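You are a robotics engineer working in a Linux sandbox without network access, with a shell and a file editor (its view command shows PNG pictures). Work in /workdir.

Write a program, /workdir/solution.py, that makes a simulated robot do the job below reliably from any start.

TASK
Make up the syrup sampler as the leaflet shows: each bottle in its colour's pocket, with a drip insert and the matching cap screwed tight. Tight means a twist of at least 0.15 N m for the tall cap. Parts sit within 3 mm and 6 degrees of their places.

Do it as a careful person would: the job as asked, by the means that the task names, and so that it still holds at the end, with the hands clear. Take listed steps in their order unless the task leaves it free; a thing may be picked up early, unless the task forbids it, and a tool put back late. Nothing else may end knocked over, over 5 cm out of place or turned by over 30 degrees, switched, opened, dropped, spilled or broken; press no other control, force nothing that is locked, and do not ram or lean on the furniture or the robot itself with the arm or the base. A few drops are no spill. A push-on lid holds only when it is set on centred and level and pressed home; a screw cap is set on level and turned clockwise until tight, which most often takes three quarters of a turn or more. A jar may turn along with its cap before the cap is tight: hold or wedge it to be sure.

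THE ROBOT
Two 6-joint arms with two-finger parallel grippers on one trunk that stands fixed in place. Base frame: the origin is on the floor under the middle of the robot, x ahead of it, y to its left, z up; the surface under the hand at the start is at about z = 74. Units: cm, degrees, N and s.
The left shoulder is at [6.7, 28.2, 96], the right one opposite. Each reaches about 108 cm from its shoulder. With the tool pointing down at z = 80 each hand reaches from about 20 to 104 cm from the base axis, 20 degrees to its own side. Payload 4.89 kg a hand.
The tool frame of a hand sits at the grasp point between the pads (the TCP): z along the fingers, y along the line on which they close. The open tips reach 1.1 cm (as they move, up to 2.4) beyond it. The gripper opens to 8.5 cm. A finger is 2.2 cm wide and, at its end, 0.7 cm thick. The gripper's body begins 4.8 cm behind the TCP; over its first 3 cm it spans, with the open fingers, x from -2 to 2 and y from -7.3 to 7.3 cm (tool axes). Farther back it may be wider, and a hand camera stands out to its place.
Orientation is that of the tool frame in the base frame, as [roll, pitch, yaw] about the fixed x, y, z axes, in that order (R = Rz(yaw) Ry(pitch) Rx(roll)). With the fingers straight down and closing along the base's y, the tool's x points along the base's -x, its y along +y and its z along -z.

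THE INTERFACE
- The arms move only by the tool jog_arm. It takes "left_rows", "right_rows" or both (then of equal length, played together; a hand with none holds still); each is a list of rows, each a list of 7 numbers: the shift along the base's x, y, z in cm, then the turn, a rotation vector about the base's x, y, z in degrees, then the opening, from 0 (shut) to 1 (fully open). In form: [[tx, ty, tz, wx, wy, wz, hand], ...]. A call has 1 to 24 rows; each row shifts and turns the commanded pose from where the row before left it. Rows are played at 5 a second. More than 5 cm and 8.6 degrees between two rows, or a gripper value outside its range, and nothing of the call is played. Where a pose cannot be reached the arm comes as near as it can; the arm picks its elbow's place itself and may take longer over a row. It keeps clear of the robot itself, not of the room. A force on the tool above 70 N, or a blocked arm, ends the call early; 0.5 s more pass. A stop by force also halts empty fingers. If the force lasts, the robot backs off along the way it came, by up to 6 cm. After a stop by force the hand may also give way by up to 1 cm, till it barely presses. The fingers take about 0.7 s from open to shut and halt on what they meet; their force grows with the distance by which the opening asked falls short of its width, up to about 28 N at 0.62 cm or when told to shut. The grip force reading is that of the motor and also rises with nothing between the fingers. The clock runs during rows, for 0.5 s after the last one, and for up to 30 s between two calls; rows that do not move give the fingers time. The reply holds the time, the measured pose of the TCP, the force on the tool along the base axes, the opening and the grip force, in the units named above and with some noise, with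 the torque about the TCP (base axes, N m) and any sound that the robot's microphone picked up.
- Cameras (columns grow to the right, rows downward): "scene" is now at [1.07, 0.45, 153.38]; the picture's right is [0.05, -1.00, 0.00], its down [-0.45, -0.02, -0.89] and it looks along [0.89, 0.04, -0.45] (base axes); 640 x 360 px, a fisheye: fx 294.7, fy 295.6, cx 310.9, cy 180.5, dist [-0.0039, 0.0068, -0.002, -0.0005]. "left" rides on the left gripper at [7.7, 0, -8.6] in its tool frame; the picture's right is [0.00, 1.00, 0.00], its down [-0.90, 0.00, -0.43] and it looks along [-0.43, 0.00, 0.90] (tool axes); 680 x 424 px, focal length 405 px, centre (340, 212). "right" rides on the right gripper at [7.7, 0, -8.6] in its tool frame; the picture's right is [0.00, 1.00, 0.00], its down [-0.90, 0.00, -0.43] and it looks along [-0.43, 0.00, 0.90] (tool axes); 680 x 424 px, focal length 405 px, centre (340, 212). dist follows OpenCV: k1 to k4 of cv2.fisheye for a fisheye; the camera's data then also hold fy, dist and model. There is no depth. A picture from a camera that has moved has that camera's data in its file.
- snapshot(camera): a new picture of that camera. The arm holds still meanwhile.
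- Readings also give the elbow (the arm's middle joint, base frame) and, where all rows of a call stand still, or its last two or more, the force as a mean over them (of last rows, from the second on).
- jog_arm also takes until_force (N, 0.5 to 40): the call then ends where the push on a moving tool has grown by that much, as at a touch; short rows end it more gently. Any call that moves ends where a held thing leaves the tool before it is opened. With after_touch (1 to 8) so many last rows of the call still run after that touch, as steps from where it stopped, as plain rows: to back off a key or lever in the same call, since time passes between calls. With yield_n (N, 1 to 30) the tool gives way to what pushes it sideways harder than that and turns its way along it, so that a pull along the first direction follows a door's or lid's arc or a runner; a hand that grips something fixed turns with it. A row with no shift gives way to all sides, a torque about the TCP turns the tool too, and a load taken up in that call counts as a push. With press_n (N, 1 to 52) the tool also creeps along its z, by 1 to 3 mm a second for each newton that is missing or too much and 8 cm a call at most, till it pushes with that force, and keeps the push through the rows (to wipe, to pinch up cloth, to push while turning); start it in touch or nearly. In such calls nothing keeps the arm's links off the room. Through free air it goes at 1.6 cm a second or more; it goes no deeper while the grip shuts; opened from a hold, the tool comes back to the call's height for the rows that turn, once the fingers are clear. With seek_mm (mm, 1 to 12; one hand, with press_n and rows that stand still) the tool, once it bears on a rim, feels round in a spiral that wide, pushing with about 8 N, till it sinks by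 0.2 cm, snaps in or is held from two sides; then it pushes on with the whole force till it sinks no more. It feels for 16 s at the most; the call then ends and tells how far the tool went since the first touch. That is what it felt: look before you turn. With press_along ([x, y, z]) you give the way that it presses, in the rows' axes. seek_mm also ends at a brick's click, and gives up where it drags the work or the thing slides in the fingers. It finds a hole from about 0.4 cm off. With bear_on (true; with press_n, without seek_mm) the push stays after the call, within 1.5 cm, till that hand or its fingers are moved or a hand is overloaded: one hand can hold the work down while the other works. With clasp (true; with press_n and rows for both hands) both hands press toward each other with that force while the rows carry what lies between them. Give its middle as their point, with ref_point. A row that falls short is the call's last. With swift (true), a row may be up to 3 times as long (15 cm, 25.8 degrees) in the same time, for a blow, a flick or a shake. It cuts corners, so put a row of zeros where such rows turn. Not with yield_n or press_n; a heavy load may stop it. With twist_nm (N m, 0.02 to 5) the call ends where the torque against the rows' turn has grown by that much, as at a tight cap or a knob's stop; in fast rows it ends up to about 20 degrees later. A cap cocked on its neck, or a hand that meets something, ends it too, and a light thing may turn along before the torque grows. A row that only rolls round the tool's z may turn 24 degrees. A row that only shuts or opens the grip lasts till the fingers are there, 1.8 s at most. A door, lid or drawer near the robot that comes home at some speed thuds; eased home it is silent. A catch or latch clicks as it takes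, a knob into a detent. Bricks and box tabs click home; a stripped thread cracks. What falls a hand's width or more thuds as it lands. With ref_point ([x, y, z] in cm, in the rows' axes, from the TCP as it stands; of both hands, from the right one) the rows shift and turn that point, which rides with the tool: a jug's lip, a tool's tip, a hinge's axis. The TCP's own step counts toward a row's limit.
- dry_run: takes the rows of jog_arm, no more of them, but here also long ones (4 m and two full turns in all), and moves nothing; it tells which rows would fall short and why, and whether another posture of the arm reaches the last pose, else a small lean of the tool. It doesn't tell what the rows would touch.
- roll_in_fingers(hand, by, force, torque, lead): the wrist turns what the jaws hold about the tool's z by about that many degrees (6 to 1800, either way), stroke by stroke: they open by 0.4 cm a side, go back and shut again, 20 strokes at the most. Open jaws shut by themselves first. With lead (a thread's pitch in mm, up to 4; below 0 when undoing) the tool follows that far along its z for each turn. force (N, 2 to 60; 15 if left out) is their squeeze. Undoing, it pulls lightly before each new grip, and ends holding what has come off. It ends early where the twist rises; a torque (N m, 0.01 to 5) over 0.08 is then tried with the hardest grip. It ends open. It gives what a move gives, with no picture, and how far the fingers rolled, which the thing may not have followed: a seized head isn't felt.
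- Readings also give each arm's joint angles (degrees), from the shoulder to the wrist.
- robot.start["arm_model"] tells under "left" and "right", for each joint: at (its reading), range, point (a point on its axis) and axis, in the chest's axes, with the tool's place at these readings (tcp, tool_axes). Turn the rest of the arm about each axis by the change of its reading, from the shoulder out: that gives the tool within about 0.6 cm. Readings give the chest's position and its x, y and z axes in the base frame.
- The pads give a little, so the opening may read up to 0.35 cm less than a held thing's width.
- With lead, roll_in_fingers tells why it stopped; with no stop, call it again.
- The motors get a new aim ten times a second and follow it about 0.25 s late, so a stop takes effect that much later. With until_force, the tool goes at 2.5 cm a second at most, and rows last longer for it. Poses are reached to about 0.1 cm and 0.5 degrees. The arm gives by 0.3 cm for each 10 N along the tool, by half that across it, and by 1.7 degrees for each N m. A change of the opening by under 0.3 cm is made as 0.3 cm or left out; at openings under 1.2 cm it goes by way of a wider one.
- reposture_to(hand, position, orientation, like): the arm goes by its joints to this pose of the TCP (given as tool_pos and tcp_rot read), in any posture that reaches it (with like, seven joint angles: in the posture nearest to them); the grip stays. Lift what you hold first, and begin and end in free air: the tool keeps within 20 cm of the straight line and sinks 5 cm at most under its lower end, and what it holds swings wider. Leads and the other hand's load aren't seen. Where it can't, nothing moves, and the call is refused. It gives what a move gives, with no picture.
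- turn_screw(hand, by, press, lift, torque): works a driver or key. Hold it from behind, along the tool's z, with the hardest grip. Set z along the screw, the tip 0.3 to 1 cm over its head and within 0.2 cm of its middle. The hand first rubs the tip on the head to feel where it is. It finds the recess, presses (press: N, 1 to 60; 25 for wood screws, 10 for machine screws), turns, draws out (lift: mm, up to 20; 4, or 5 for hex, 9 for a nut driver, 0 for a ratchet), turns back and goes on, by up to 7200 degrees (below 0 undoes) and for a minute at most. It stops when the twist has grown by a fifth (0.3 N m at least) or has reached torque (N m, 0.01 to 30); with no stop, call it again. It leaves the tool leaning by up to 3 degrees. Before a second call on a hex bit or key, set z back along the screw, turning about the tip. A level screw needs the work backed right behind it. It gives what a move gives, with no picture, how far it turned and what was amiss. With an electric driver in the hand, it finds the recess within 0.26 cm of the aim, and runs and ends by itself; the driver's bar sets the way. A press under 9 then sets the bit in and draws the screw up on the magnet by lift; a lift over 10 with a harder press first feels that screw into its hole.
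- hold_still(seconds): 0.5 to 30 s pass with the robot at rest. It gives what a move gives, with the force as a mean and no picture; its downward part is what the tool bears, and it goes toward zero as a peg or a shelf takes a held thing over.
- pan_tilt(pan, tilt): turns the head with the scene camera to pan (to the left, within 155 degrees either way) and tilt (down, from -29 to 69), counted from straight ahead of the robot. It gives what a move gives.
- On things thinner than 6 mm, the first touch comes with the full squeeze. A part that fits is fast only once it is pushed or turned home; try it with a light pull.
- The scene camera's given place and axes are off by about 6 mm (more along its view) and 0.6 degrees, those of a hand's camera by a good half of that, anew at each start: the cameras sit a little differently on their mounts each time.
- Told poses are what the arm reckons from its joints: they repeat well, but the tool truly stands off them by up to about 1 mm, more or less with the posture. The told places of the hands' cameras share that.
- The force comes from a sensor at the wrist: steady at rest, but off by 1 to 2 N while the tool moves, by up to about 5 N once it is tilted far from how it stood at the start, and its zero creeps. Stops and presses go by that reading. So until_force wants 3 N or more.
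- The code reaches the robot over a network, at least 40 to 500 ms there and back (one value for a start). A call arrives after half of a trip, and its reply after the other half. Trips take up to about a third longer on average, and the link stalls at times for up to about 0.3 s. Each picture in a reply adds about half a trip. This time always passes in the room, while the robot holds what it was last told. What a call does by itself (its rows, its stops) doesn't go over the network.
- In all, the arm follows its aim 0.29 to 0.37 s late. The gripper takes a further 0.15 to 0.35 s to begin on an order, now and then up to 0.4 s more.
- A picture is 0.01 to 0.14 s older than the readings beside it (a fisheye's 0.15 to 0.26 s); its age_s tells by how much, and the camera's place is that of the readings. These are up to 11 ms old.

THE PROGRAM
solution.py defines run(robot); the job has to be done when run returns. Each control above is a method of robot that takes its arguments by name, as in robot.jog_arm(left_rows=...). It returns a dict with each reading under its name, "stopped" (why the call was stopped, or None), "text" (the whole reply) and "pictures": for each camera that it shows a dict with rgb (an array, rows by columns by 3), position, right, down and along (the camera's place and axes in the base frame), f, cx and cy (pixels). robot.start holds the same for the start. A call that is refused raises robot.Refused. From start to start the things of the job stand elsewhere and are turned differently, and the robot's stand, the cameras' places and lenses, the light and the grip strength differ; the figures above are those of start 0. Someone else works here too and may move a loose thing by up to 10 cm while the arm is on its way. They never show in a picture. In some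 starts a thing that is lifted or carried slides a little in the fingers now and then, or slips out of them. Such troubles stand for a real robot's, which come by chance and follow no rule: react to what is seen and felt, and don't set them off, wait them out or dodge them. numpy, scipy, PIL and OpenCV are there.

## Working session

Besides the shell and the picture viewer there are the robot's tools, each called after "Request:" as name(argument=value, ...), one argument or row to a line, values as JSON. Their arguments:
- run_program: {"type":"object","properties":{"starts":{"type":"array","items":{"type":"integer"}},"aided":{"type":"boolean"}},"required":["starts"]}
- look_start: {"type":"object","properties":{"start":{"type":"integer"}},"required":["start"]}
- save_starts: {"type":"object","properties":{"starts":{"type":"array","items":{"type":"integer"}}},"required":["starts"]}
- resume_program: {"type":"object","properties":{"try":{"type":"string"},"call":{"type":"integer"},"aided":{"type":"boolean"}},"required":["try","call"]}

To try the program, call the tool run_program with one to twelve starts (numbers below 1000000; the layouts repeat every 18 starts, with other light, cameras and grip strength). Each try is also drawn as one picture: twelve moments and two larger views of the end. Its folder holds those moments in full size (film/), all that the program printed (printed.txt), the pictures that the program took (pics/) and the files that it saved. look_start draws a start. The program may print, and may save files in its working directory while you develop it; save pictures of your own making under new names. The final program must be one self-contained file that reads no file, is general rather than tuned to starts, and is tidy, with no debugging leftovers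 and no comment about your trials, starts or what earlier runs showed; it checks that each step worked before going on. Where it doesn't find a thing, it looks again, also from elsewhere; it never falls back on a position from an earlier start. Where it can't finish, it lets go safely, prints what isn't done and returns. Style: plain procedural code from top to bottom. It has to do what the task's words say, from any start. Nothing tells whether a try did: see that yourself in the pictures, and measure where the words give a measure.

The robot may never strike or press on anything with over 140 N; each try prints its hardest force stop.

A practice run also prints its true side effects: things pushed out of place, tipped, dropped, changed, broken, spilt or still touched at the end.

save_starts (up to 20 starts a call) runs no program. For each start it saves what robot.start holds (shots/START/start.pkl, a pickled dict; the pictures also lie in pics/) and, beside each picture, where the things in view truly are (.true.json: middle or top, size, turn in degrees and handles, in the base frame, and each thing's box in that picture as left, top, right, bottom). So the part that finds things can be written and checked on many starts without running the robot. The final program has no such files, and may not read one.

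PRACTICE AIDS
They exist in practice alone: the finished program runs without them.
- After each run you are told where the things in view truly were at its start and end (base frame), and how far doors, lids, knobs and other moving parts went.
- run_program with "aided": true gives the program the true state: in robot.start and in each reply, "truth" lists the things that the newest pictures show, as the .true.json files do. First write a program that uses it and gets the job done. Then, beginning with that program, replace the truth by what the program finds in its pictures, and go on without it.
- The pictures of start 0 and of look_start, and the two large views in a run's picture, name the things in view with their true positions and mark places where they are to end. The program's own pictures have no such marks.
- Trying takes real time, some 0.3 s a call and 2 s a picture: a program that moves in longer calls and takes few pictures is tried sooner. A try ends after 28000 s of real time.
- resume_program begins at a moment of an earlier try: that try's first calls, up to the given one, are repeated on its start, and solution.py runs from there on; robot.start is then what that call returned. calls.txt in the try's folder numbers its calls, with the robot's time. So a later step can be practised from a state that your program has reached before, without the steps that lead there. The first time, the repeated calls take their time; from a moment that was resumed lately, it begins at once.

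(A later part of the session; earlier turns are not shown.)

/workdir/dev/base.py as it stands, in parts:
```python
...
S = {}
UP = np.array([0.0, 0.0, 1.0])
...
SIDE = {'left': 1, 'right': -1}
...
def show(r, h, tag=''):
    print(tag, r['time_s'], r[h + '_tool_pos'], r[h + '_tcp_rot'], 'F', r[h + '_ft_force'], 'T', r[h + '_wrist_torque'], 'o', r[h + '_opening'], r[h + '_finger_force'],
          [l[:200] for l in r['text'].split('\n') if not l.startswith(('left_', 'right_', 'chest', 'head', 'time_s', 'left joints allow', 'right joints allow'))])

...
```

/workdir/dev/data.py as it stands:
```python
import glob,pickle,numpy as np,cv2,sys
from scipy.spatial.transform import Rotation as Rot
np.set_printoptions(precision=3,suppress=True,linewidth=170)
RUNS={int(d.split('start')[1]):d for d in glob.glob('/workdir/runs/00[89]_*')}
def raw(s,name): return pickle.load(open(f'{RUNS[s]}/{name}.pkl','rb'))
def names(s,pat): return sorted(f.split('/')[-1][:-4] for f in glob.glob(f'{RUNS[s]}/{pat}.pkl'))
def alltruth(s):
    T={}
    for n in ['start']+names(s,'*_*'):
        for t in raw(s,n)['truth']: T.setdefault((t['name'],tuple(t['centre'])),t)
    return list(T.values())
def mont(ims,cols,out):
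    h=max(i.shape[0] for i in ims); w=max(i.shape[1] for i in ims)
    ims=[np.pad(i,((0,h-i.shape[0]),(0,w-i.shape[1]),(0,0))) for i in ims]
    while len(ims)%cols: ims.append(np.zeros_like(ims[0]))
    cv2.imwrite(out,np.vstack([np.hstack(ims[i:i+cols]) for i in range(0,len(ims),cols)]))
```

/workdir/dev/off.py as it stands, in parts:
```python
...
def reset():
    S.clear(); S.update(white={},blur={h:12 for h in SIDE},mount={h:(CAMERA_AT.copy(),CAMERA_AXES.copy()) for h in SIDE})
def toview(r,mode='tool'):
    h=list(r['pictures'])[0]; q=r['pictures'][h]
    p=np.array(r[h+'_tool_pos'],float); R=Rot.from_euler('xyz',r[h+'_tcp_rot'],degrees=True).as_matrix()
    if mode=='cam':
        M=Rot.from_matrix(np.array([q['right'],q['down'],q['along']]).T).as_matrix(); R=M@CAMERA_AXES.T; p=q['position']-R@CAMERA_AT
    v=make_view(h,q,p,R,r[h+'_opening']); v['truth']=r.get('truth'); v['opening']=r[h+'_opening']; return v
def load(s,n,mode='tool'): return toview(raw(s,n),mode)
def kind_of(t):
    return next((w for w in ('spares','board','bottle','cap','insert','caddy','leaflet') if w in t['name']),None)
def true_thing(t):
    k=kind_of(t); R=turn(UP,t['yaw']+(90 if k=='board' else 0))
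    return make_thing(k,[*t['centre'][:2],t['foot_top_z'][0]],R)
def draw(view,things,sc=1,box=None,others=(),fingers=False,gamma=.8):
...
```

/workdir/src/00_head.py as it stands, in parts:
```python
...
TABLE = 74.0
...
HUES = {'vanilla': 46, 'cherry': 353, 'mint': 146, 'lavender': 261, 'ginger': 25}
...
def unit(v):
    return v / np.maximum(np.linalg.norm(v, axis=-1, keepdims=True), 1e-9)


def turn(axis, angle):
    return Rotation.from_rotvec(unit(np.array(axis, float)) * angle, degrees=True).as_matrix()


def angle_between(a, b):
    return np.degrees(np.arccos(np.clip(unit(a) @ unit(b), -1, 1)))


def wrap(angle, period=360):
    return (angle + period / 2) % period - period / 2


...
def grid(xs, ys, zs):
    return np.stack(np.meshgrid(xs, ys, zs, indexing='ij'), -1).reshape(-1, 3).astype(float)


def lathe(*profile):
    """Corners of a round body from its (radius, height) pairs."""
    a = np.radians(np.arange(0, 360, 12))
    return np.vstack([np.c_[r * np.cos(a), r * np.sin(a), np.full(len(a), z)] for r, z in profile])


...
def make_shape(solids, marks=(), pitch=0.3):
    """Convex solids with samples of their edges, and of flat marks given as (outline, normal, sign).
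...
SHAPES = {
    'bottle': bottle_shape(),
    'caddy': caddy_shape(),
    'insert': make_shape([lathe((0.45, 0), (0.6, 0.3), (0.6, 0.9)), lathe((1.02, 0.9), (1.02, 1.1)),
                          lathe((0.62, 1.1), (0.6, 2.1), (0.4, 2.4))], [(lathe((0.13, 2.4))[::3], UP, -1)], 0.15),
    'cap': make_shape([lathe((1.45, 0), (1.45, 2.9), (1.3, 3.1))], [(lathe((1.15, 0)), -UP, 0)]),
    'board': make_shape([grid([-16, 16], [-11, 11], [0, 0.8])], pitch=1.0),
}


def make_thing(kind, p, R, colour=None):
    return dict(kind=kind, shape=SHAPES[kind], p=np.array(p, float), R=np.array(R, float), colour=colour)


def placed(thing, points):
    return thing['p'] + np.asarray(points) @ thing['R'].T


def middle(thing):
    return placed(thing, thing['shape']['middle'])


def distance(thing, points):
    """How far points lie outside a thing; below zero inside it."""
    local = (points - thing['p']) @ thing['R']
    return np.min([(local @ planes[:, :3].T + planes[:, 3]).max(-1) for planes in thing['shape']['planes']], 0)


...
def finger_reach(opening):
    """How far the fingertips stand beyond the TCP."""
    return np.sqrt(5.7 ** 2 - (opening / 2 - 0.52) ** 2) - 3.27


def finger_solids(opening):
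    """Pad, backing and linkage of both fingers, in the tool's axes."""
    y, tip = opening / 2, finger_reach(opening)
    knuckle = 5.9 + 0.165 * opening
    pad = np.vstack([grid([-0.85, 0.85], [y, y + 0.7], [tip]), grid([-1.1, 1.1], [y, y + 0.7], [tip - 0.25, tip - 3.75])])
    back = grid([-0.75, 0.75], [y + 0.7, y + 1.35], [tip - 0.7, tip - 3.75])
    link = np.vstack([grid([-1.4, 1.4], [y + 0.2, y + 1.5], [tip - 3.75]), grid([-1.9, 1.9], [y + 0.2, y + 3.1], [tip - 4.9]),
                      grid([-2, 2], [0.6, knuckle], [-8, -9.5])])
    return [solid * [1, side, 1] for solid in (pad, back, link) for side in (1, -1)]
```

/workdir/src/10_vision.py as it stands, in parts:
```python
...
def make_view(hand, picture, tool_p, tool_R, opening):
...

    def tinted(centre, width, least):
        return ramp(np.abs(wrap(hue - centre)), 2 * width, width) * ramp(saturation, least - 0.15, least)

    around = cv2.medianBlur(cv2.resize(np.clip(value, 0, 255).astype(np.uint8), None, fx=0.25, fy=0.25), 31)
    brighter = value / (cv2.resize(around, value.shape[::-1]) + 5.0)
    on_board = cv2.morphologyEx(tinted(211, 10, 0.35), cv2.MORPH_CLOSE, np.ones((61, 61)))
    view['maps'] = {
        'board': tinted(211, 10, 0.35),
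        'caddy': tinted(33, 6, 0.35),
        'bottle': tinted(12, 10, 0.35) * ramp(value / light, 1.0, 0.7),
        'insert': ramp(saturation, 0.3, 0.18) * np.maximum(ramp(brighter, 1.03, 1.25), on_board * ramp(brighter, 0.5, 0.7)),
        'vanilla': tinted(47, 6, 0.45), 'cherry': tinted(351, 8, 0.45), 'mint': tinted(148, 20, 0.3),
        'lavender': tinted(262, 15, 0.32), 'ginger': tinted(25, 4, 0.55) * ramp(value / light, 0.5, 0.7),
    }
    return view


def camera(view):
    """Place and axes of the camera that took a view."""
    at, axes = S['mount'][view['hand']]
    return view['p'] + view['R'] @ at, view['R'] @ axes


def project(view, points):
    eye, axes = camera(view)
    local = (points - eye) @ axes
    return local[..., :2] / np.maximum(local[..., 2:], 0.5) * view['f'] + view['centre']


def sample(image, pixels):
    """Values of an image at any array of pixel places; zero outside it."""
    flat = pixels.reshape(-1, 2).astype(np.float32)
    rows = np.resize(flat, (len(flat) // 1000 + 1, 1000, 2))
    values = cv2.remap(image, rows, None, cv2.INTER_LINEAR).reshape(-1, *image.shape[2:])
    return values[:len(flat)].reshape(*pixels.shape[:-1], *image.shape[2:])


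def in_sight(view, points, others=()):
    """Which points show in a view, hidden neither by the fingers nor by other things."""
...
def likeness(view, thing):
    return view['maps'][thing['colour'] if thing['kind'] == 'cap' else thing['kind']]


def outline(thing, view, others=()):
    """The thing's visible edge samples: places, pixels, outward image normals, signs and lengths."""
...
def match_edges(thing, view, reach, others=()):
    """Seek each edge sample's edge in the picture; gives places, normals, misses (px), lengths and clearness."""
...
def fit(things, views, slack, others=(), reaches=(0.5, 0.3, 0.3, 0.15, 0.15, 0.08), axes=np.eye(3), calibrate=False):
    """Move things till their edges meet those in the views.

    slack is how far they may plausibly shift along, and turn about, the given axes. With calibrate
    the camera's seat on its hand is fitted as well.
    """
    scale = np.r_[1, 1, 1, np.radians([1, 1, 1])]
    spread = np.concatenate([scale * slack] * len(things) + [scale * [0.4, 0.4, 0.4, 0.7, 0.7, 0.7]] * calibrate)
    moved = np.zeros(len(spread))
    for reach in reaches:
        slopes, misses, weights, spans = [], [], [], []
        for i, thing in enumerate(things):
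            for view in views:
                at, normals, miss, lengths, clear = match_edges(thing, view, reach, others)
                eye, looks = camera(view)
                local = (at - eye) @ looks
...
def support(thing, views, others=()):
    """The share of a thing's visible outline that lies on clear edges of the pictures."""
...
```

View /workdir/tmp/a.png

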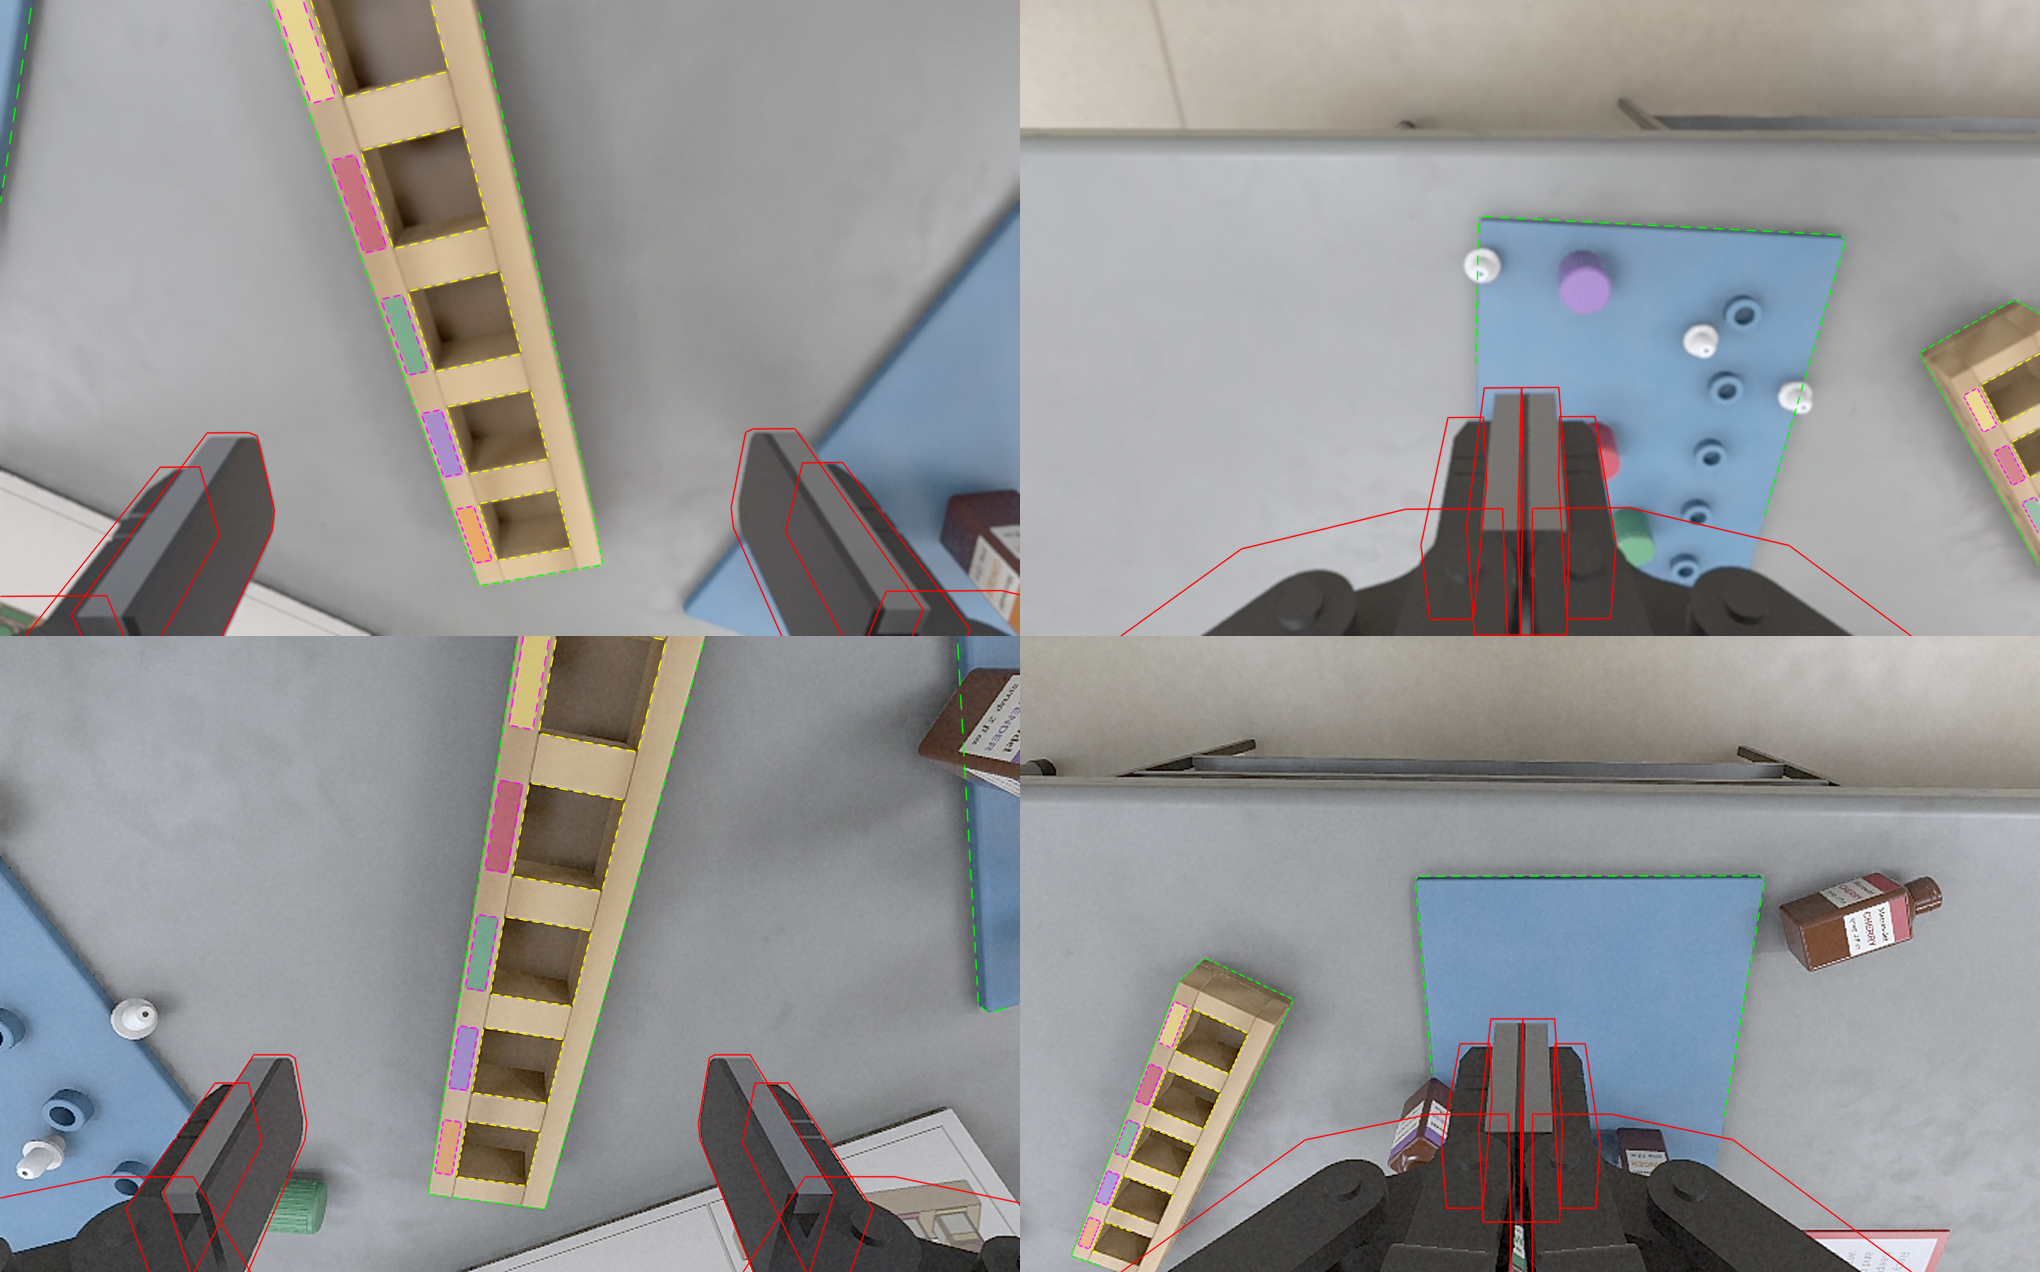

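```bash
cd /workdir && cat > dev/t3.py <<'EOF'
exec(open('/workdir/dev/off.py').read())
CAL=pickle.load(open('/workdir/tmp/CAL.pkl','rb'))
G={}
def resid(t,V,key,others=()):
    for v in V:
        at,n,miss,ln,cl=match_edges(t,v,0.08,others); loc=(at-t['p'])@t['R']; eye,ax=camera(v); z=((at-eye)@ax)[:,2]
        for l,m,c,zz in zip(loc,miss,cl,z):
            if c>.4: G.setdefault(key(l),[]).append((m,m*zz/v['f']))
def ck(l):
    x,y,z=l; xx=abs(wrap(x,5.6))
    if abs(y)>3.19: return f'side y{np.sign(y):+.0f} z{z:.0f}' if z<.01 or z>3.39 else 'vert'
    if abs(x)>14.59: return f'end z{z:.0f}'
    if y<-2: return 'patch x' if xx>1.79 else f'patch y{y:.2f}'
    return 'pocket x' if xx>1.88 else f'pocket y{y:.2f}'
for s in sorted(RUNS):
    reset(); S['mount']=CAL[s]; T={t['name']:t for t in alltruth(s)}
    for h in SIDE:
        load(s,h+'_over0')
        V=[load(s,n) for n in names(s,h+'_cal*')]
        c=true_thing(T['sampler caddy']); fit([c],V,[2,2,.001,.001,.001,5]); resid(c,V,ck)
for k in sorted(G): a=np.array(G[k]); print(k,len(a),np.median(a,0).round(3),a.std(0).round(3))
# pads
for s in sorted(RUNS):
    reset(); S['mount']=CAL[s]; out=f'{s} '
    for h in SIDE:
        load(s,h+'_over0')
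        V=[load(s,n) for n in names(s,h+'_cal*')]
        res=[]
        for v in V:
            v['free'][:]=1; v['free'][345:]=0; v['maps']['pad']=np.zeros_like(v['free']); o=v['opening']; r=[]
            for i in (0,1):
                SHAPES['pad']=make_shape([finger_solids(8.5)[i]],pitch=.15)
                t=make_thing('pad',v['p'],v['R']); fit([t],[v],[.3,.3,.001,.001,.001,.001],axes=v['R'],reaches=(.15,.1,.08,.08)); r.append((t['p']-v['p'])@v['R'])
            res.append(np.r_[(r[0]+r[1])[:2]/2,(r[0]-r[1])[1]])
        out+=f'| {np.median(res,0)} o={o} '
    print(out)
EOF
python3 dev/t3.py
```

```text
end z3 1355 [-0.001 -0.   ] [0.303 0.02 ]
patch x 1718 [0.001 0.   ] [0.5   0.031]
patch y-2.13 2657 [0.141 0.008] [0.284 0.017]
patch y-3.03 2638 [-0.153 -0.009] [0.761 0.05 ]
pocket x 6062 [-0.206 -0.013] [0.363 0.022]
pocket y-1.89 3047 [-0.068 -0.004] [0.238 0.015]
pocket y1.89 3039 [-0.352 -0.021] [0.304 0.019]
side y+1 z-0 818 [-0.117 -0.008] [0.557 0.039]
side y+1 z0 883 [-0.113 -0.007] [0.519 0.036]
side y+1 z3 2469 [-0.136 -0.009] [0.18  0.012]
side y-1 z-0 908 [0.009 0.001] [0.395 0.027]
side y-1 z0 868 [0.033 0.002] [0.411 0.028]
side y-1 z3 2383 [-0.066 -0.004] [0.32  0.021]
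vert 571 [-0.284 -0.019] [0.573 0.038]
19 | [-0.031 -0.017 -0.011] o=8.5 | [ 0.011  0.009 -0.004] o=8.5 
20 | [-0.106 -0.041  0.073] o=8.48 | [-0.041  0.01   0.035] o=8.52 
21 | [-0.01   0.007  0.019] o=8.5 | [-0.066  0.025  0.083] o=8.5 
22 | [-0.002 -0.022 -0.075] o=8.52 | [-0.06   0.018  0.101] o=8.52 
23 | [-0.076 -0.027  0.094] o=8.5 | [-0.074  0.011  0.049] o=8.5 
24 | [-0.121 -0.016  0.127] o=8.51 | [-0.056  0.012  0.088] o=8.51 
25 | [-0.038  0.023  0.019] o=8.52 | [-0.035  0.038  0.062] o=8.52 
26 | [ 0.01  -0.023 -0.026] o=8.47 | [ 0.013  0.007 -0.039] o=8.47 
27 | [-0.08  -0.013  0.067] o=8.48 | [ 0.035  0.034 -0.033] o=8.51 
28 | [-0.009 -0.023 -0.005] o=8.51 | [-0.063  0.062  0.076] o=8.47 
29 | [ 0.045 -0.012 -0.043] o=8.53 | [-0.069  0.017  0.085] o=8.53 
31 | [-0.078 -0.024  0.049] o=8.48 | [ 0.015 -0.004  0.019] o=8.51 
32 | [-0.064 -0.002  0.079] o=8.52 | [-0.026  0.026  0.051] o=8.52 
33 | [ 0.037 -0.009  0.009] o=8.51 | [-0.035  0.006  0.029] o=8.51 
34 | [-0.092 -0.01   0.086] o=8.52 | [ 0.009 -0.001 -0.054] o=8.48 
35 | [-0.008 -0.013  0.036] o=8.52 | [-0.042  0.021  0.08 ] o=8.52 
```

```bash
cd /workdir && cat > dev/t4.py <<'EOF'
exec(open('/workdir/dev/off.py').read())
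CAL=pickle.load(open('/workdir/tmp/CAL.pkl','rb'))
SHAPES['leaflet']=make_shape([np.vstack([grid([-9.65,9.65],[-21,21],[0]),grid([0],[-21,21],[26.5])])],pitch=1)
ims=[]
for s,h,n in [(25,'right','start'),(25,'left','left_cal1'),(33,'right','right_near0a'),(33,'right','right_cal1'),(22,'left','start'),(22,'right','right_cal1')]:
    reset(); load(s,h+'_over0'); S['mount']=CAL[s]
    r=raw(s,n); r['pictures']={h:r['pictures'][h]}; v=toview(r); T={t['name']:t for t in alltruth(s)}; t=T['sampler leaflet']
    c=make_thing('leaflet',[*t['centre'][:2],74],turn(UP,t['yaw']+90))
    ims.append(draw(v,[c],1,gamma=1))
mont(ims,3,'/workdir/tmp/a.png')
EOF
python3 dev/t4.py
```

```text
(no output)
```

View /workdir/tmp/a.png

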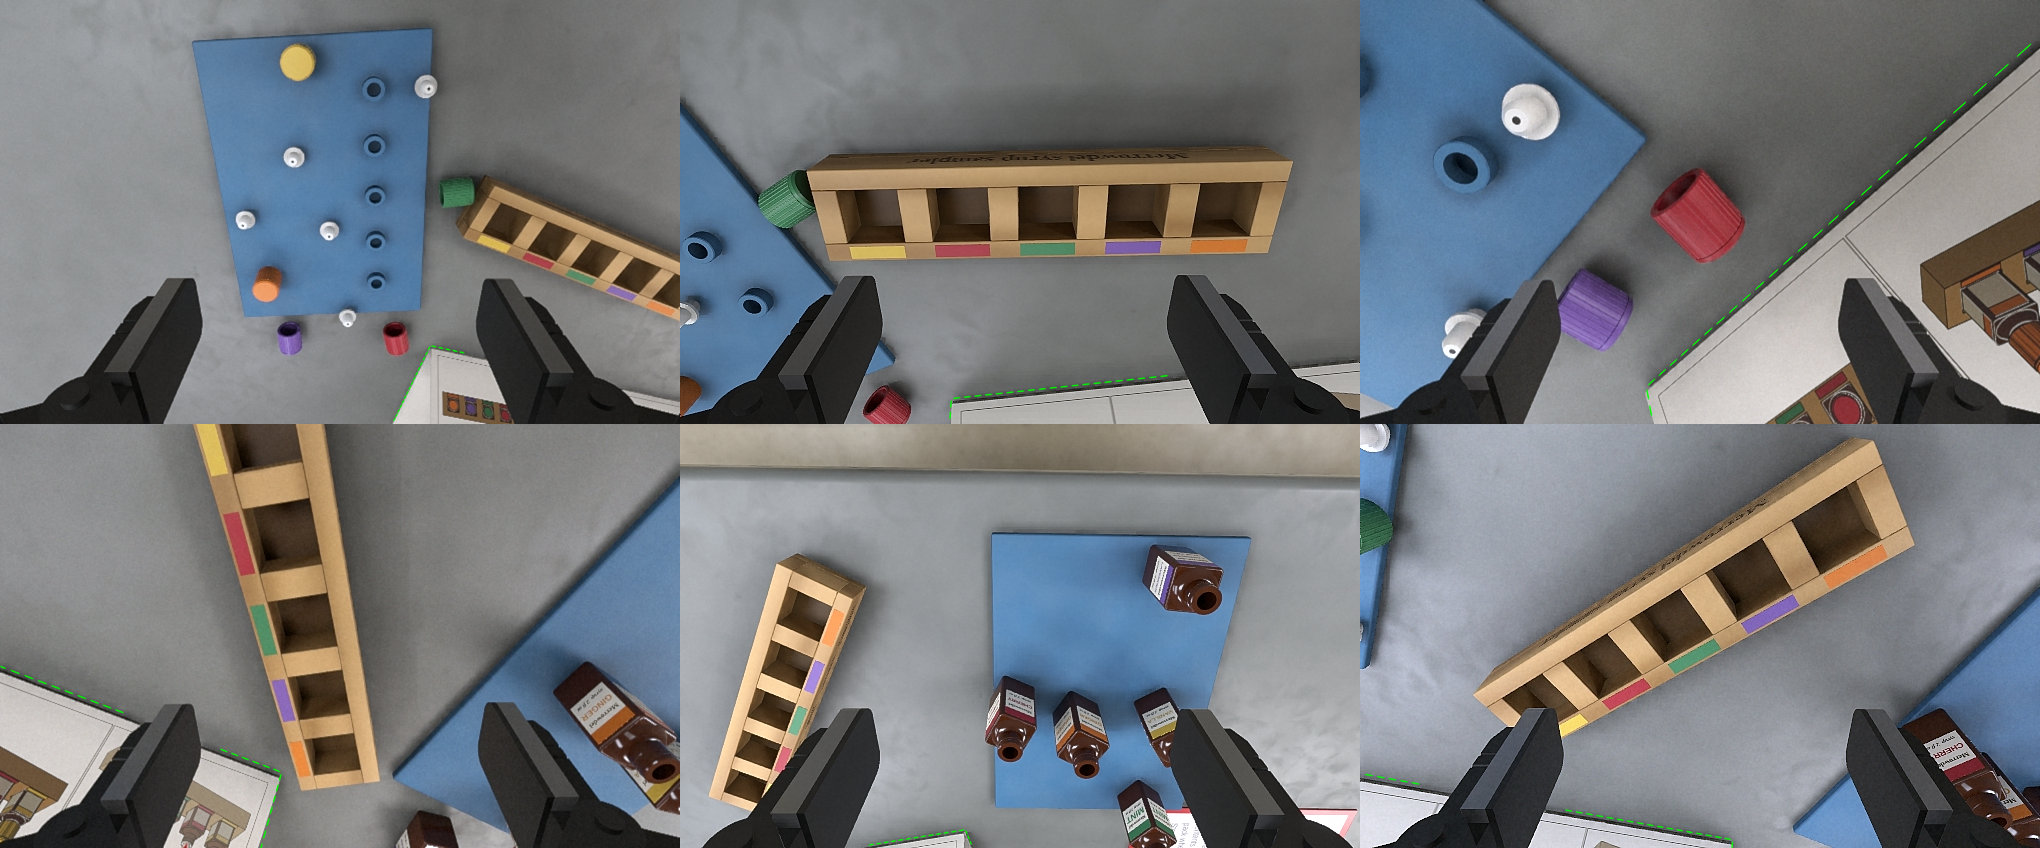

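```bash
cd /workdir && python3 - <<'EOF'
import re
p='src/00_head.py'; s=open(p).read()
s=s.replace("""    'board': make_shape([grid([-16, 16], [-11, 11], [0, 0.8])], pitch=1.0),
}
""","""    'board': make_shape([grid([-16, 16], [-11, 11], [0, 0.8])], pitch=1.0),
    'ring': make_shape([lathe((1.1, 0), (1.1, 0.95))], [(lathe((0.68, 0.95)), UP, 0)]),
    'leaflet': make_shape([np.vstack([grid([-9.4, 9.4], [-21, 21], [0]), grid([0], [-21, 21], [26.5])])], pitch=1.5),
}

# How a part can rest: tilt of its axis, roll about that axis, and after what yaw it looks the same.
RESTS = {
    'bottle': [(0, 0, 90), (90, 0, 360), (90, 45, 360)],
    'insert': [(0, 0, 1), (62, 0, 360), (111, 0, 360), (180, 0, 1)],
    'cap': [(0, 0, 1), (90, 0, 360), (180, 0, 1)],
}
""")
s=s.replace("""def placed(thing, points):""","""def rested(kind, spot, floor, yaw, tilt=0, roll=0, colour=None):
    \"\"\"A thing that rests on a floor with its middle over a spot.\"\"\"
    R = turn(UP, yaw) @ turn([0, 1, 0], tilt) @ turn(UP, roll)
    p = np.r_[spot[:2] - (R @ SHAPES[kind]['middle'])[:2], floor - (SHAPES[kind]['corners'] @ R[2]).min()]
    return make_thing(kind, p, R, colour)


def placed(thing, points):""")
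s=s.replace("np.sqrt(5.7 ** 2 - (opening / 2 - 0.52) ** 2) - 3.27","np.sqrt(5.7 ** 2 - (opening / 2 - 0.52) ** 2) - 3.3 + 0.005 * opening")
s=s.replace("""    link = np.vstack([grid([-1.4, 1.4], [y + 0.2, y + 1.5], [tip - 3.75]), grid([-1.9, 1.9], [y + 0.2, y + 3.1], [tip - 4.9]),
                      grid([-2, 2], [0.6, knuckle], [-8, -9.5])])""","""    link = np.vstack([grid([-0.9, 0.9], [y + 0.2, y + 1.5], [tip - 3.75]), grid([-1.4, 1.4], [y + 0.2, y + 3.1], [tip - 4.9]),
                      grid([-2, 2], [y], [tip - 5.2]), grid([-2, 2], [0.6, knuckle], [-8, -9.5])])""")
open(p,'w').write(s)
p='src/10_vision.py'; s=open(p).read()
s=s.replace("""        'board': tinted(211, 10, 0.35),
""","""        'board': tinted(211, 10, 0.35),
        'ring': np.zeros_like(value),
        'leaflet': np.log(value + 20) * 3,
""")
s=s.replace("[0.4, 0.4, 0.4, 0.7, 0.7, 0.7]","[0.5, 0.5, 0.5, 0.7, 0.7, 0.7]")
open(p,'w').write(s)
EOF
cat > src/20_find.py <<'EOF'
# ---------------------------------------------------------------- finding things

def plan_view(views, name, centre, span, pitch, height, others=()):
    """A square of places at one height, how much they look like name, and in how many views they show."""
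    steps = np.arange(-span, span + pitch / 2, pitch)
    points = grid(centre[0] + steps, centre[1] + steps, [height])
    total = count = 0
    for view in views:
        seen = in_sight(view, points, others)
        total, count = total + seen * sample(view['maps'][name], project(view, points)), count + seen
    size = len(steps), len(steps)
    return points.reshape(*size, 3), (total / np.maximum(count, 1)).reshape(size), count.reshape(size)


def find_flat(kind, views, centre, span):
    """The board or the caddy: the oblong of its size that best covers its colour, then fitted."""
    half = SHAPES[kind]['corners'].max(0)
    points, heat, count = plan_view(views, kind, centre, span + half[0], 0.5, TABLE + half[2])
    signed = ((heat - 0.3) * (count > 0)).astype(np.float32)
    allowed = np.abs(points[..., :2] - centre[:2]).max(-1) <= span
    steps = np.arange(-20, 20.1, 0.5)
    trials = []
    for yaw in range(0, 180, 3):
        inside = (np.abs(grid(steps, steps, [0]) @ turn(UP, yaw)) <= half).all(1).reshape(len(steps), -1)
        cover = cv2.filter2D(signed, -1, (inside / inside.sum()).astype(np.float32), borderType=cv2.BORDER_CONSTANT) * allowed
        trials.append((cover.max(), yaw, points.reshape(-1, 3)[cover.argmax()]))
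    cover, yaw, spot = max(trials, key=lambda trial: trial[0])
    if cover < 0.15:
        return None
    things = [rested(kind, spot, TABLE, yaw + flip) for flip in (0, 180)]
    for thing in things:
        fit([thing], views, [3, 3, 1e-3, 1e-3, 1e-3, 8], reaches=(1.5, 1.5, 1, 0.6, 0.3, 0.15))
    return max(things, key=lambda thing: support(thing, views))


def find_rings(board, views, others):
    """The row of insert holders along one side of a board, if it has one."""
    rows = [[make_thing('ring', placed(board, [x, y, 0.8]), board['R']) for x in (-10, -5, 0, 5, 10)] for y in (-6, 6)]
    return [ring for row in rows if np.median([support(ring, views, others) for ring in row]) > 0.3 for ring in row]


def contrast(thing, views, shifts, depth, others=()):
    """For each shift of a thing: how much more it looks like itself just inside its outline than outside."""
    total, length = np.zeros(len(shifts)), 10.0
    for view in views:
        at, _, normals, signs, lengths = outline(thing, view, others)
        weights = signs * lengths
        pixels = project(view, at + shifts[:, None])
        across = normals * depth * view['f'] / np.linalg.norm(middle(thing) - camera(view)[0])
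        like = likeness(view, thing)
        step = np.clip(sample(like, pixels - across) - sample(like, pixels + across), -1, 1)
        total += (step * sample(view['free'], pixels)) @ weights
        length += np.abs(weights).sum()
    return total / length


def find_leaflet(views, centre):
    """The standing leaflet behind the work place, by the bright outline of its front."""
    best = rested('leaflet', centre, TABLE, 0)
    for span, pitch, yaws in ((20, 1.25, range(-24, 25, 4)), (2, 0.5, range(-3, 4))):
        steps = np.arange(-span, span + 0.1, pitch)
        shifts, trials = grid(steps, steps, [0]), []
        for yaw in yaws:
            thing = make_thing('leaflet', best['p'], turn(UP, yaw) @ best['R'])
            scores = contrast(thing, views, shifts, 0.8 * pitch)
            trials.append((scores.max(), dict(thing, p=thing['p'] + shifts[scores.argmax()])))
        best = max(trials, key=lambda trial: trial[0])[1]
    fit([best], views, [1, 1, 1e-3, 1e-3, 1e-3, 2])
    return best if support(best, views) > 0.3 else None


def floors(spot, others):
    """The heights on which a part at this spot may rest."""
    heights = {TABLE}
    for other in others:
        if other['kind'] in ('board', 'caddy'):
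            half = other['shape']['corners'].max(0)
            outside = (np.abs((spot - other['p']) @ other['R'])[:2] - half[:2]).max()
            if outside < 1.5:
                heights.add(TABLE + half[2])
            if outside < -2:
                heights.discard(TABLE)
    return heights


def open_end_evidence(cap, views, others):
    """Above zero where the end that is taken for a cap's opening looks darker than its top."""
    evidence = 0.0
    for view in views:
        eye = camera(view)[0]
        rim = placed(cap, lathe((0.9, 1.55)))
        body = np.median(sample(view['rgb'], project(view, rim)).max(1))
        for height, sign in ((0, 1), (3.1, -1)):
            disc = placed(cap, lathe((0.4, height), (0.7, height)))
            facing = -sign * unit(eye - disc.mean(0)) @ cap['R'][:, 2]
            seen = in_sight(view, disc, others)
            if facing > 0.08 and seen.mean() > 0.4:
                end = np.median(sample(view['rgb'], project(view, disc[seen])).max(1))
                evidence += sign * min(facing, 0.4) * np.clip(0.65 - end / (body + 1), -0.3, 0.3)
    return evidence


def merit(thing, views, others):
    """How well a pose explains the views: about 0.8 for a clear part, near 0 for none."""
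    return (support(thing, views, others) + contrast(thing, views, np.zeros((1, 3)), 0.15, others)[0]) / 2


def best_pose(kind, colour, spot, views, others):
    """The resting pose near a spot that explains the views best."""
    span, pitch = {'bottle': (3, 0.5), 'cap': (1.2, 0.3), 'insert': (0.9, 0.18)}[kind]
    steps = np.arange(-span, span + 0.01, pitch)
    shifts = grid(steps, steps, [0])
    others = [other for other in others if other['kind'] != 'board'] + [other for other in others if other['kind'] == 'board']
    hiding = [other for other in others if other['kind'] != 'board']
    trials = []
    for tilt, roll, period in RESTS[kind]:
        for floor in floors(spot, others):
            for yaw in range(0, period, 15):
                thing = rested(kind, spot, floor, yaw, tilt, roll, colour)
                scores = contrast(thing, views, shifts, pitch, hiding)
                trials.append((scores.max(), dict(thing, p=thing['p'] + shifts[scores.argmax()])))
    trials.sort(key=lambda trial: -trial[0])
    if trials[0][0] < 0.15:
        return None
    chosen = []
    for score, thing in trials:
        if score > 0.7 * trials[0][0] and len(chosen) < 6 and all(
                angle_between(thing['R'][:, 2], other['R'][:, 2]) > 35 or abs(middle(thing)[2] - middle(other)[2]) > 0.3 for other in chosen):
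            chosen.append(thing)
    for thing in chosen:
        fit([thing], views, [1, 1, 0.1, 2, 2, 20], hiding)
        thing['merit'] = merit(thing, views, hiding)
    best = max(chosen, key=lambda thing: thing['merit'])
    if kind == 'cap' and open_end_evidence(best, views, hiding) < 0:
        best.update(p=placed(best, [0, 0, 3.1]), R=best['R'] * [1, -1, -1])
        fit([best], views, [1, 1, 0.1, 2, 2, 20], hiding, reaches=(0.15, 0.08))
    return best


def hue_of(points, views, others):
    """The most colourful hue that the views show at some points, or None."""
    colours = np.vstack([sample(view['rgb'], project(view, points[in_sight(view, points, others)])) for view in views])
    if len(colours) < 4:
        return None
    hsv = cv2.cvtColor(colours[None], cv2.COLOR_RGB2HSV)[0]
    hues = hsv[hsv[:, 1] * hsv[:, 2] >= np.median(hsv[:, 1] * hsv[:, 2]), 0]
    return hues[np.abs(wrap(hues[:, None] - hues)).sum(1).argmin()]


def label_colour(bottle, views, others):
    band = grid([1.85], np.linspace(-1.1, 1.1, 9), [5.3, 5.5, 5.7])
    hue = hue_of(placed(bottle, np.vstack([band @ turn(UP, a).T for a in range(0, 360, 90)])), views, [*others, bottle])
    return None if hue is None else min(HUES, key=lambda colour: abs(wrap(hue - HUES[colour])))


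def find_parts(views, centre, span, others):
    """Bottles, caps and inserts around a centre that the other things don't account for."""
    found = []
    for kind, colour in [('bottle', None)] + [('cap', colour) for colour in HUES] + [('insert', None)]:
        height, blur = {'bottle': (2.3, 1.2), 'cap': (1.8, 0.7), 'insert': (1.5, 0.45)}[kind]
        hiding = [other for other in others + found if other['kind'] != 'board']
        points, heat, count = plan_view(views, colour or kind, centre, span, 0.3, TABLE + height, hiding)
        heat = ndimage.gaussian_filter(heat * (count >= min(2, len(views))), blur / 0.3)
        peaks = (heat == ndimage.maximum_filter(heat, 7)) & (heat > 0.3)
        for spot in points[peaks][np.argsort(-heat[peaks])][:10]:
            if any(distance(other, spot) < 0.2 for other in others + found):
                continue
            thing = best_pose(kind, colour, spot, views, others + found)
            if thing and thing['merit'] > 0.35 and all(distance(other, middle(thing)) > 0.3 for other in hiding + found):
                if kind == 'bottle':
                    thing['colour'] = label_colour(thing, views, hiding)
                found.append(thing)
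    return found


EOF
cat > dev/t5.py <<'EOF'
exec(open('/workdir/dev/off.py').read())
CAL=pickle.load(open('/workdir/tmp/CAL.pkl','rb'))
SHAPES['x']=None
def tl(t): return angle_between(t['R'][:,2],UP)
R=[]
for s in sorted(RUNS):
    reset(); S['mount']=CAL[s]; T={t['name']:t for t in alltruth(s)}; out=f'{s} '; t0=time.time()
    for h in SIDE:
        V=[load(s,n) for n in names(s,h+'_over*')+names(s,h+'_board*')]
        tb=true_thing(T['bottle board' if h=='left' else 'cap board']); tc=true_thing(T['sampler caddy'])
        b=find_flat('board',V,np.array([72,32*SIDE[h],0]),25); c=find_flat('caddy',V[:2],np.array([72,8,0]),25)
        out+=f"| b{(b['p']-tb['p'])[:2].round(2)} c{(c['p']-tc['p'])[:2].round(2)} {angle_between(c['R'][:,0],tc['R'][:,0]):.1f} "
        if h=='right':
            for x in (-10,-5,0,5,10):
                r=make_thing('ring',placed(tb,[x,6,.8]),tb['R']); fit([r],V[2:],[2,2,.001,.001,.001,.001],reaches=(1,1,.5,.3,.15,.1))
                R.append([x,*((r['p']-tb['p'])@tb['R'])[:2],support(r,V[2:])])
    V=[load(s,n) for n in names(s,'*_over*')+names(s,'*_cal1')]
    l=find_leaflet(V,np.array([107,5,0])); t=T['sampler leaflet']
    out+=' leaf '+(f"{(l['p'][:2]-t['centre'][:2]).round(1)} {angle_between(l['R'][:,0],turn(UP,t['yaw']+90)[:,0]):.1f} {support(l,V):.2f}" if l else 'None')
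    print(out,f'{time.time()-t0:.1f}s')
R=np.array(R)
for x in (-10,-5,0,5,10): print(np.median(R[R[:,0]==x],0))
EOF
python3 dev/t5.py
```

```text
19 | b[ 0.18 -0.02] c[0.03 0.06] 0.3 | b[ 0.09 -0.03] c[-0.05 -0.05] 0.1  leaf None 1.2s
20 | b[0.02 0.03] c[0.02 0.04] 0.2 | b[ 0.15 -0.02] c[-0.02 -0.04] 0.3  leaf [0.6 4.1] 0.3 0.87 1.0s
21 | b[0.2  0.08] c[0.2  0.01] 0.2 | b[ 0.24 -0.08] c[-1.76 -0.52] 0.2  leaf [ 0.9 -3.7] 0.5 0.78 1.0s
22 | b[ 0.08 -0.07] c[ 0.04 -0.08] 0.4 | b[ 0.07 -0.06] c[-1.23 -1.89] 169.9  leaf [ 1.6 -3.9] 0.5 0.92 1.0s
23 | b[0.12 0.05] c[-1.55  0.97] 0.1 | b[ 0.07 -0.08] c[ 0.02 -0.06] 0.1  leaf [-0.9 12.6] 0.5 0.77 1.0s
24 | b[ 0.13 -0.01] c[-1.26  1.67] 0.1 | b[ 0.25 -0.1 ] c[ 0.1  -0.12] 0.2  leaf None 1.0s
25 | b[0.14 0.08] c[0.03 0.02] 0.1 | b[ 0.15 -0.04] c[-0.04 -0.05] 0.3  leaf [1.9 5. ] 0.3 0.81 1.0s
26 | b[0.04 0.05] c[0.18 1.24] 179.5 | b[ 0.06 -0.04] c[-0.02 -0.13] 0.2  leaf [0.5 3.1] 0.3 0.87 1.0s
27 | b[0.02 0.02] c[-1.12  1.85] 0.0 | b[ 0.08 -0.03] c[ 0.05 -0.07] 0.2  leaf None 1.0s
28 | b[ 0.24 -0.  ] c[ 0.04 -0.1 ] 0.3 | b[ 0.06 -0.03] c[-0.04 -0.12] 0.2  leaf None 1.0s
29 | b[0.14 0.06] c[-1.59  1.16] 0.3 | b[ 0.15 -0.07] c[-0.63 -0.77] 4.0  leaf None 1.1s
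31 | b[0.04 0.  ] c[-0.08  0.04] 0.1 | b[ 0.12 -0.05] c[ 0.05 -0.06] 0.2  leaf [0.2 0. ] 0.8 0.80 1.0s
32 | b[-0.01  0.02] c[-0.05  0.08] 0.5 | b[ 0.05 -0.05] c[-0.07 -0.  ] 0.2  leaf [0.3 5.3] 0.2 0.83 1.1s
33 | b[0.16 0.15] c[0.  0.1] 0.1 | b[ 0.21 -0.07] c[-1.43 -1.39] 0.1  leaf [0.3 0.1] 0.6 0.93 1.0s
34 | b[0.02 0.09] c[-0.    0.03] 0.2 | b[ 0.14 -0.04] c[-0.01 -0.08] 0.2  leaf [ 0.3 -0. ] 0.1 0.81 1.1s
35 | b[0.09 0.05] c[-1.72  0.84] 4.0 | b[ 0.14 -0.04] c[-0.01 -0.  ] 0.1  leaf [0.6 2.1] 0.3 0.92 1.0s
[-10.     -9.927   5.984   0.143]
[-5.    -5.484  5.502  0.58 ]
[0.    0.023 5.485 0.541]
[5.    5.495 5.496 0.525]
[10.    10.541  5.657  0.353]
```

```bash
cd /workdir && python3 - <<'EOF'
p='src/20_find.py'; s=open(p).read()
s=s.replace("""    things = [rested(kind, spot, TABLE, yaw + flip) for flip in (0, 180)]
""","""    things = [rested(kind, spot + shift * turn(UP, yaw)[:, 0], TABLE, yaw + flip) for flip in (0, 180) for shift in (-2, 0, 2)]
""")
s=s.replace("for x in (-10, -5, 0, 5, 10)] for y in (-6, 6)]","for x in (-11, -5.5, 0, 5.5, 11)] for y in (-5.5, 5.5)]")
s=s.replace("""    others = [other for other in others if other['kind'] != 'board'] + [other for other in others if other['kind'] == 'board']
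""","")
open(p,'w').write(s)
EOF
cat >> dev/off.py <<'EOF'
def tl(t): return angle_between(t['R'][:,2],UP)
def backdrop(s):
    T={t['name']:t for t in alltruth(s)}; t=T['sampler leaflet']
    return [true_thing(T[k]) for k in ('bottle board','cap board','sampler caddy')]+[make_thing('leaflet',[*t['centre'][:2],74],turn(UP,t['yaw']+90))]
def compare(f,truth):
    c=[t for t in truth if kind_of(t)==f['kind']]
    if not c: return None,np.full(3,99.)
    t=min(c,key=lambda t:np.linalg.norm(middle(f)-t['centre'])); return t,middle(f)-t['centre']
EOF
cat > dev/t6.py <<'EOF'
exec(open('/workdir/dev/off.py').read())
CAL=pickle.load(open('/workdir/tmp/CAL.pkl','rb'))
E={}; tiles=[]
for s in sorted(RUNS):
    reset(); S['mount']=CAL[s]; B=backdrop(s)
    for h in SIDE:
        load(s,h+'_over0')
        for n in names(s,h+'_near*a'):
            V=[load(s,n),load(s,n[:-1]+'b')]; t0=time.time(); c=V[0]['p']+[3*(h=='left'),0,0]
            F=find_parts(V,c,7,B); truth=V[1]['truth']+V[0]['truth']+alltruth(s); got=set()
            for f in F:
                t,e=compare(f,truth); bad=np.linalg.norm(e)>.3 or abs(tl(f)-t['tilt'])>8 or (f['kind']=='bottle' and (f['colour'] or '?') not in t['name'])
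                if t: got.add(tuple(t['centre']))
                near=np.linalg.norm((middle(f)-c)[:2])<1.5
                if bad: print(s,n,f['kind'],f['colour'],'target' if near else '',middle(f).round(1),f"tilt {tl(f):.0f}/{t and t['tilt']} err {e.round(2)} merit {f['merit']:.2f}")
                elif near: E.setdefault((f['kind'],t['tilt']>10),[]).append([*e,tl(f)-t['tilt'],f['merit']])
                if near and t['tilt']>10 and f['kind']!='bottle': tiles+= [draw(v,[f],2,(project(v,middle(f)),np.array([55,55]))) for v in V]
            for t in V[1]['truth']:
                if kind_of(t) in RESTS and np.abs(t['centre']-c)[:2].max()<5 and tuple(t['centre']) not in got: print(s,n,'MISSED',t['name'],t['centre'],t['tilt'],(t['centre']-c)[:2].round(1))
for k,v in E.items(): v=np.array(v); print(k,len(v),v.mean(0),v.std(0),v[:,4].min())
mont(tiles,10,'/workdir/tmp/a.png')
EOF
time python3 dev/t6.py
```

```text
21 left_near0a cap cherry  [88.4 51.  75.3] tilt 86/90 err [-0.54 66.95 -0.1 ] merit 0.42
21 left_near0a cap cherry  [88.4 54.1 75.4] tilt 90/90 err [-0.48 70.06  0.04] merit 0.36
21 left_near2a cap cherry  [88.3 51.  75.4] tilt 87/90 err [-0.64 66.98 -0.01] merit 0.38
22 right_near2a cap ginger target [62.9 -6.8 76. ] tilt 3/21 err [-0.2   0.17 -0.04] merit 0.48
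23 left_near1a insert None  [93.8 21.8 75.8] tilt 62/62 err [11.8  43.34  0.84] merit 0.40
24 left_near0a cap cherry  [93.1 50.9 75.5] tilt 90/90 err [ 1.33 53.62  0.05] merit 0.42
24 right_near0a insert None  [ 91.6 -10.9  75.7] tilt 110/0 err [-0.14 -0.04  0.46] merit 0.59
25 left_near0a insert None  [81.5 32.4 75.7] tilt 111/0 err [22.8  53.83 -0.3 ] merit 0.48
28 left_near1a cap cherry  [93.2 40.8 75.5] tilt 91/0 err [ 2.81 67.75 -0.85] merit 0.44
29 left_near0a insert None  [92.  33.9 75.7] tilt 111/0 err [14.42 53.02 -0.28] merit 0.41
('bottle', False) 16 [0.054 0.006 0.019 0.328 0.493] [0.038 0.047 0.033 0.219 0.019] 0.4614865590510506
('cap', True) 20 [0.017 0.018 0.07  0.014 0.911] [0.039 0.034 0.042 0.386 0.044] 0.7923774124349949
('cap', False) 16 [-0.002  0.     0.146  0.67   0.881] [0.033 0.033 0.03  0.227 0.042] 0.7960253952986733
('insert', False) 15 [0.005 0.016 0.059 0.223 0.906] [0.032 0.038 0.035 0.12  0.021] 0.83201125769502
('bottle', True) 6 [ 0.075  0.113 -0.04   1.235  0.609] [0.08  0.068 0.051 0.894 0.042] 0.5581677026298446
('insert', True) 5 [-0.008 -0.019  0.081  0.746  0.805] [0.029 0.028 0.031 0.793 0.048] 0.7540922998279098
real	0m40.284s
user	0m40.358s
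sys	0m0.224s
```

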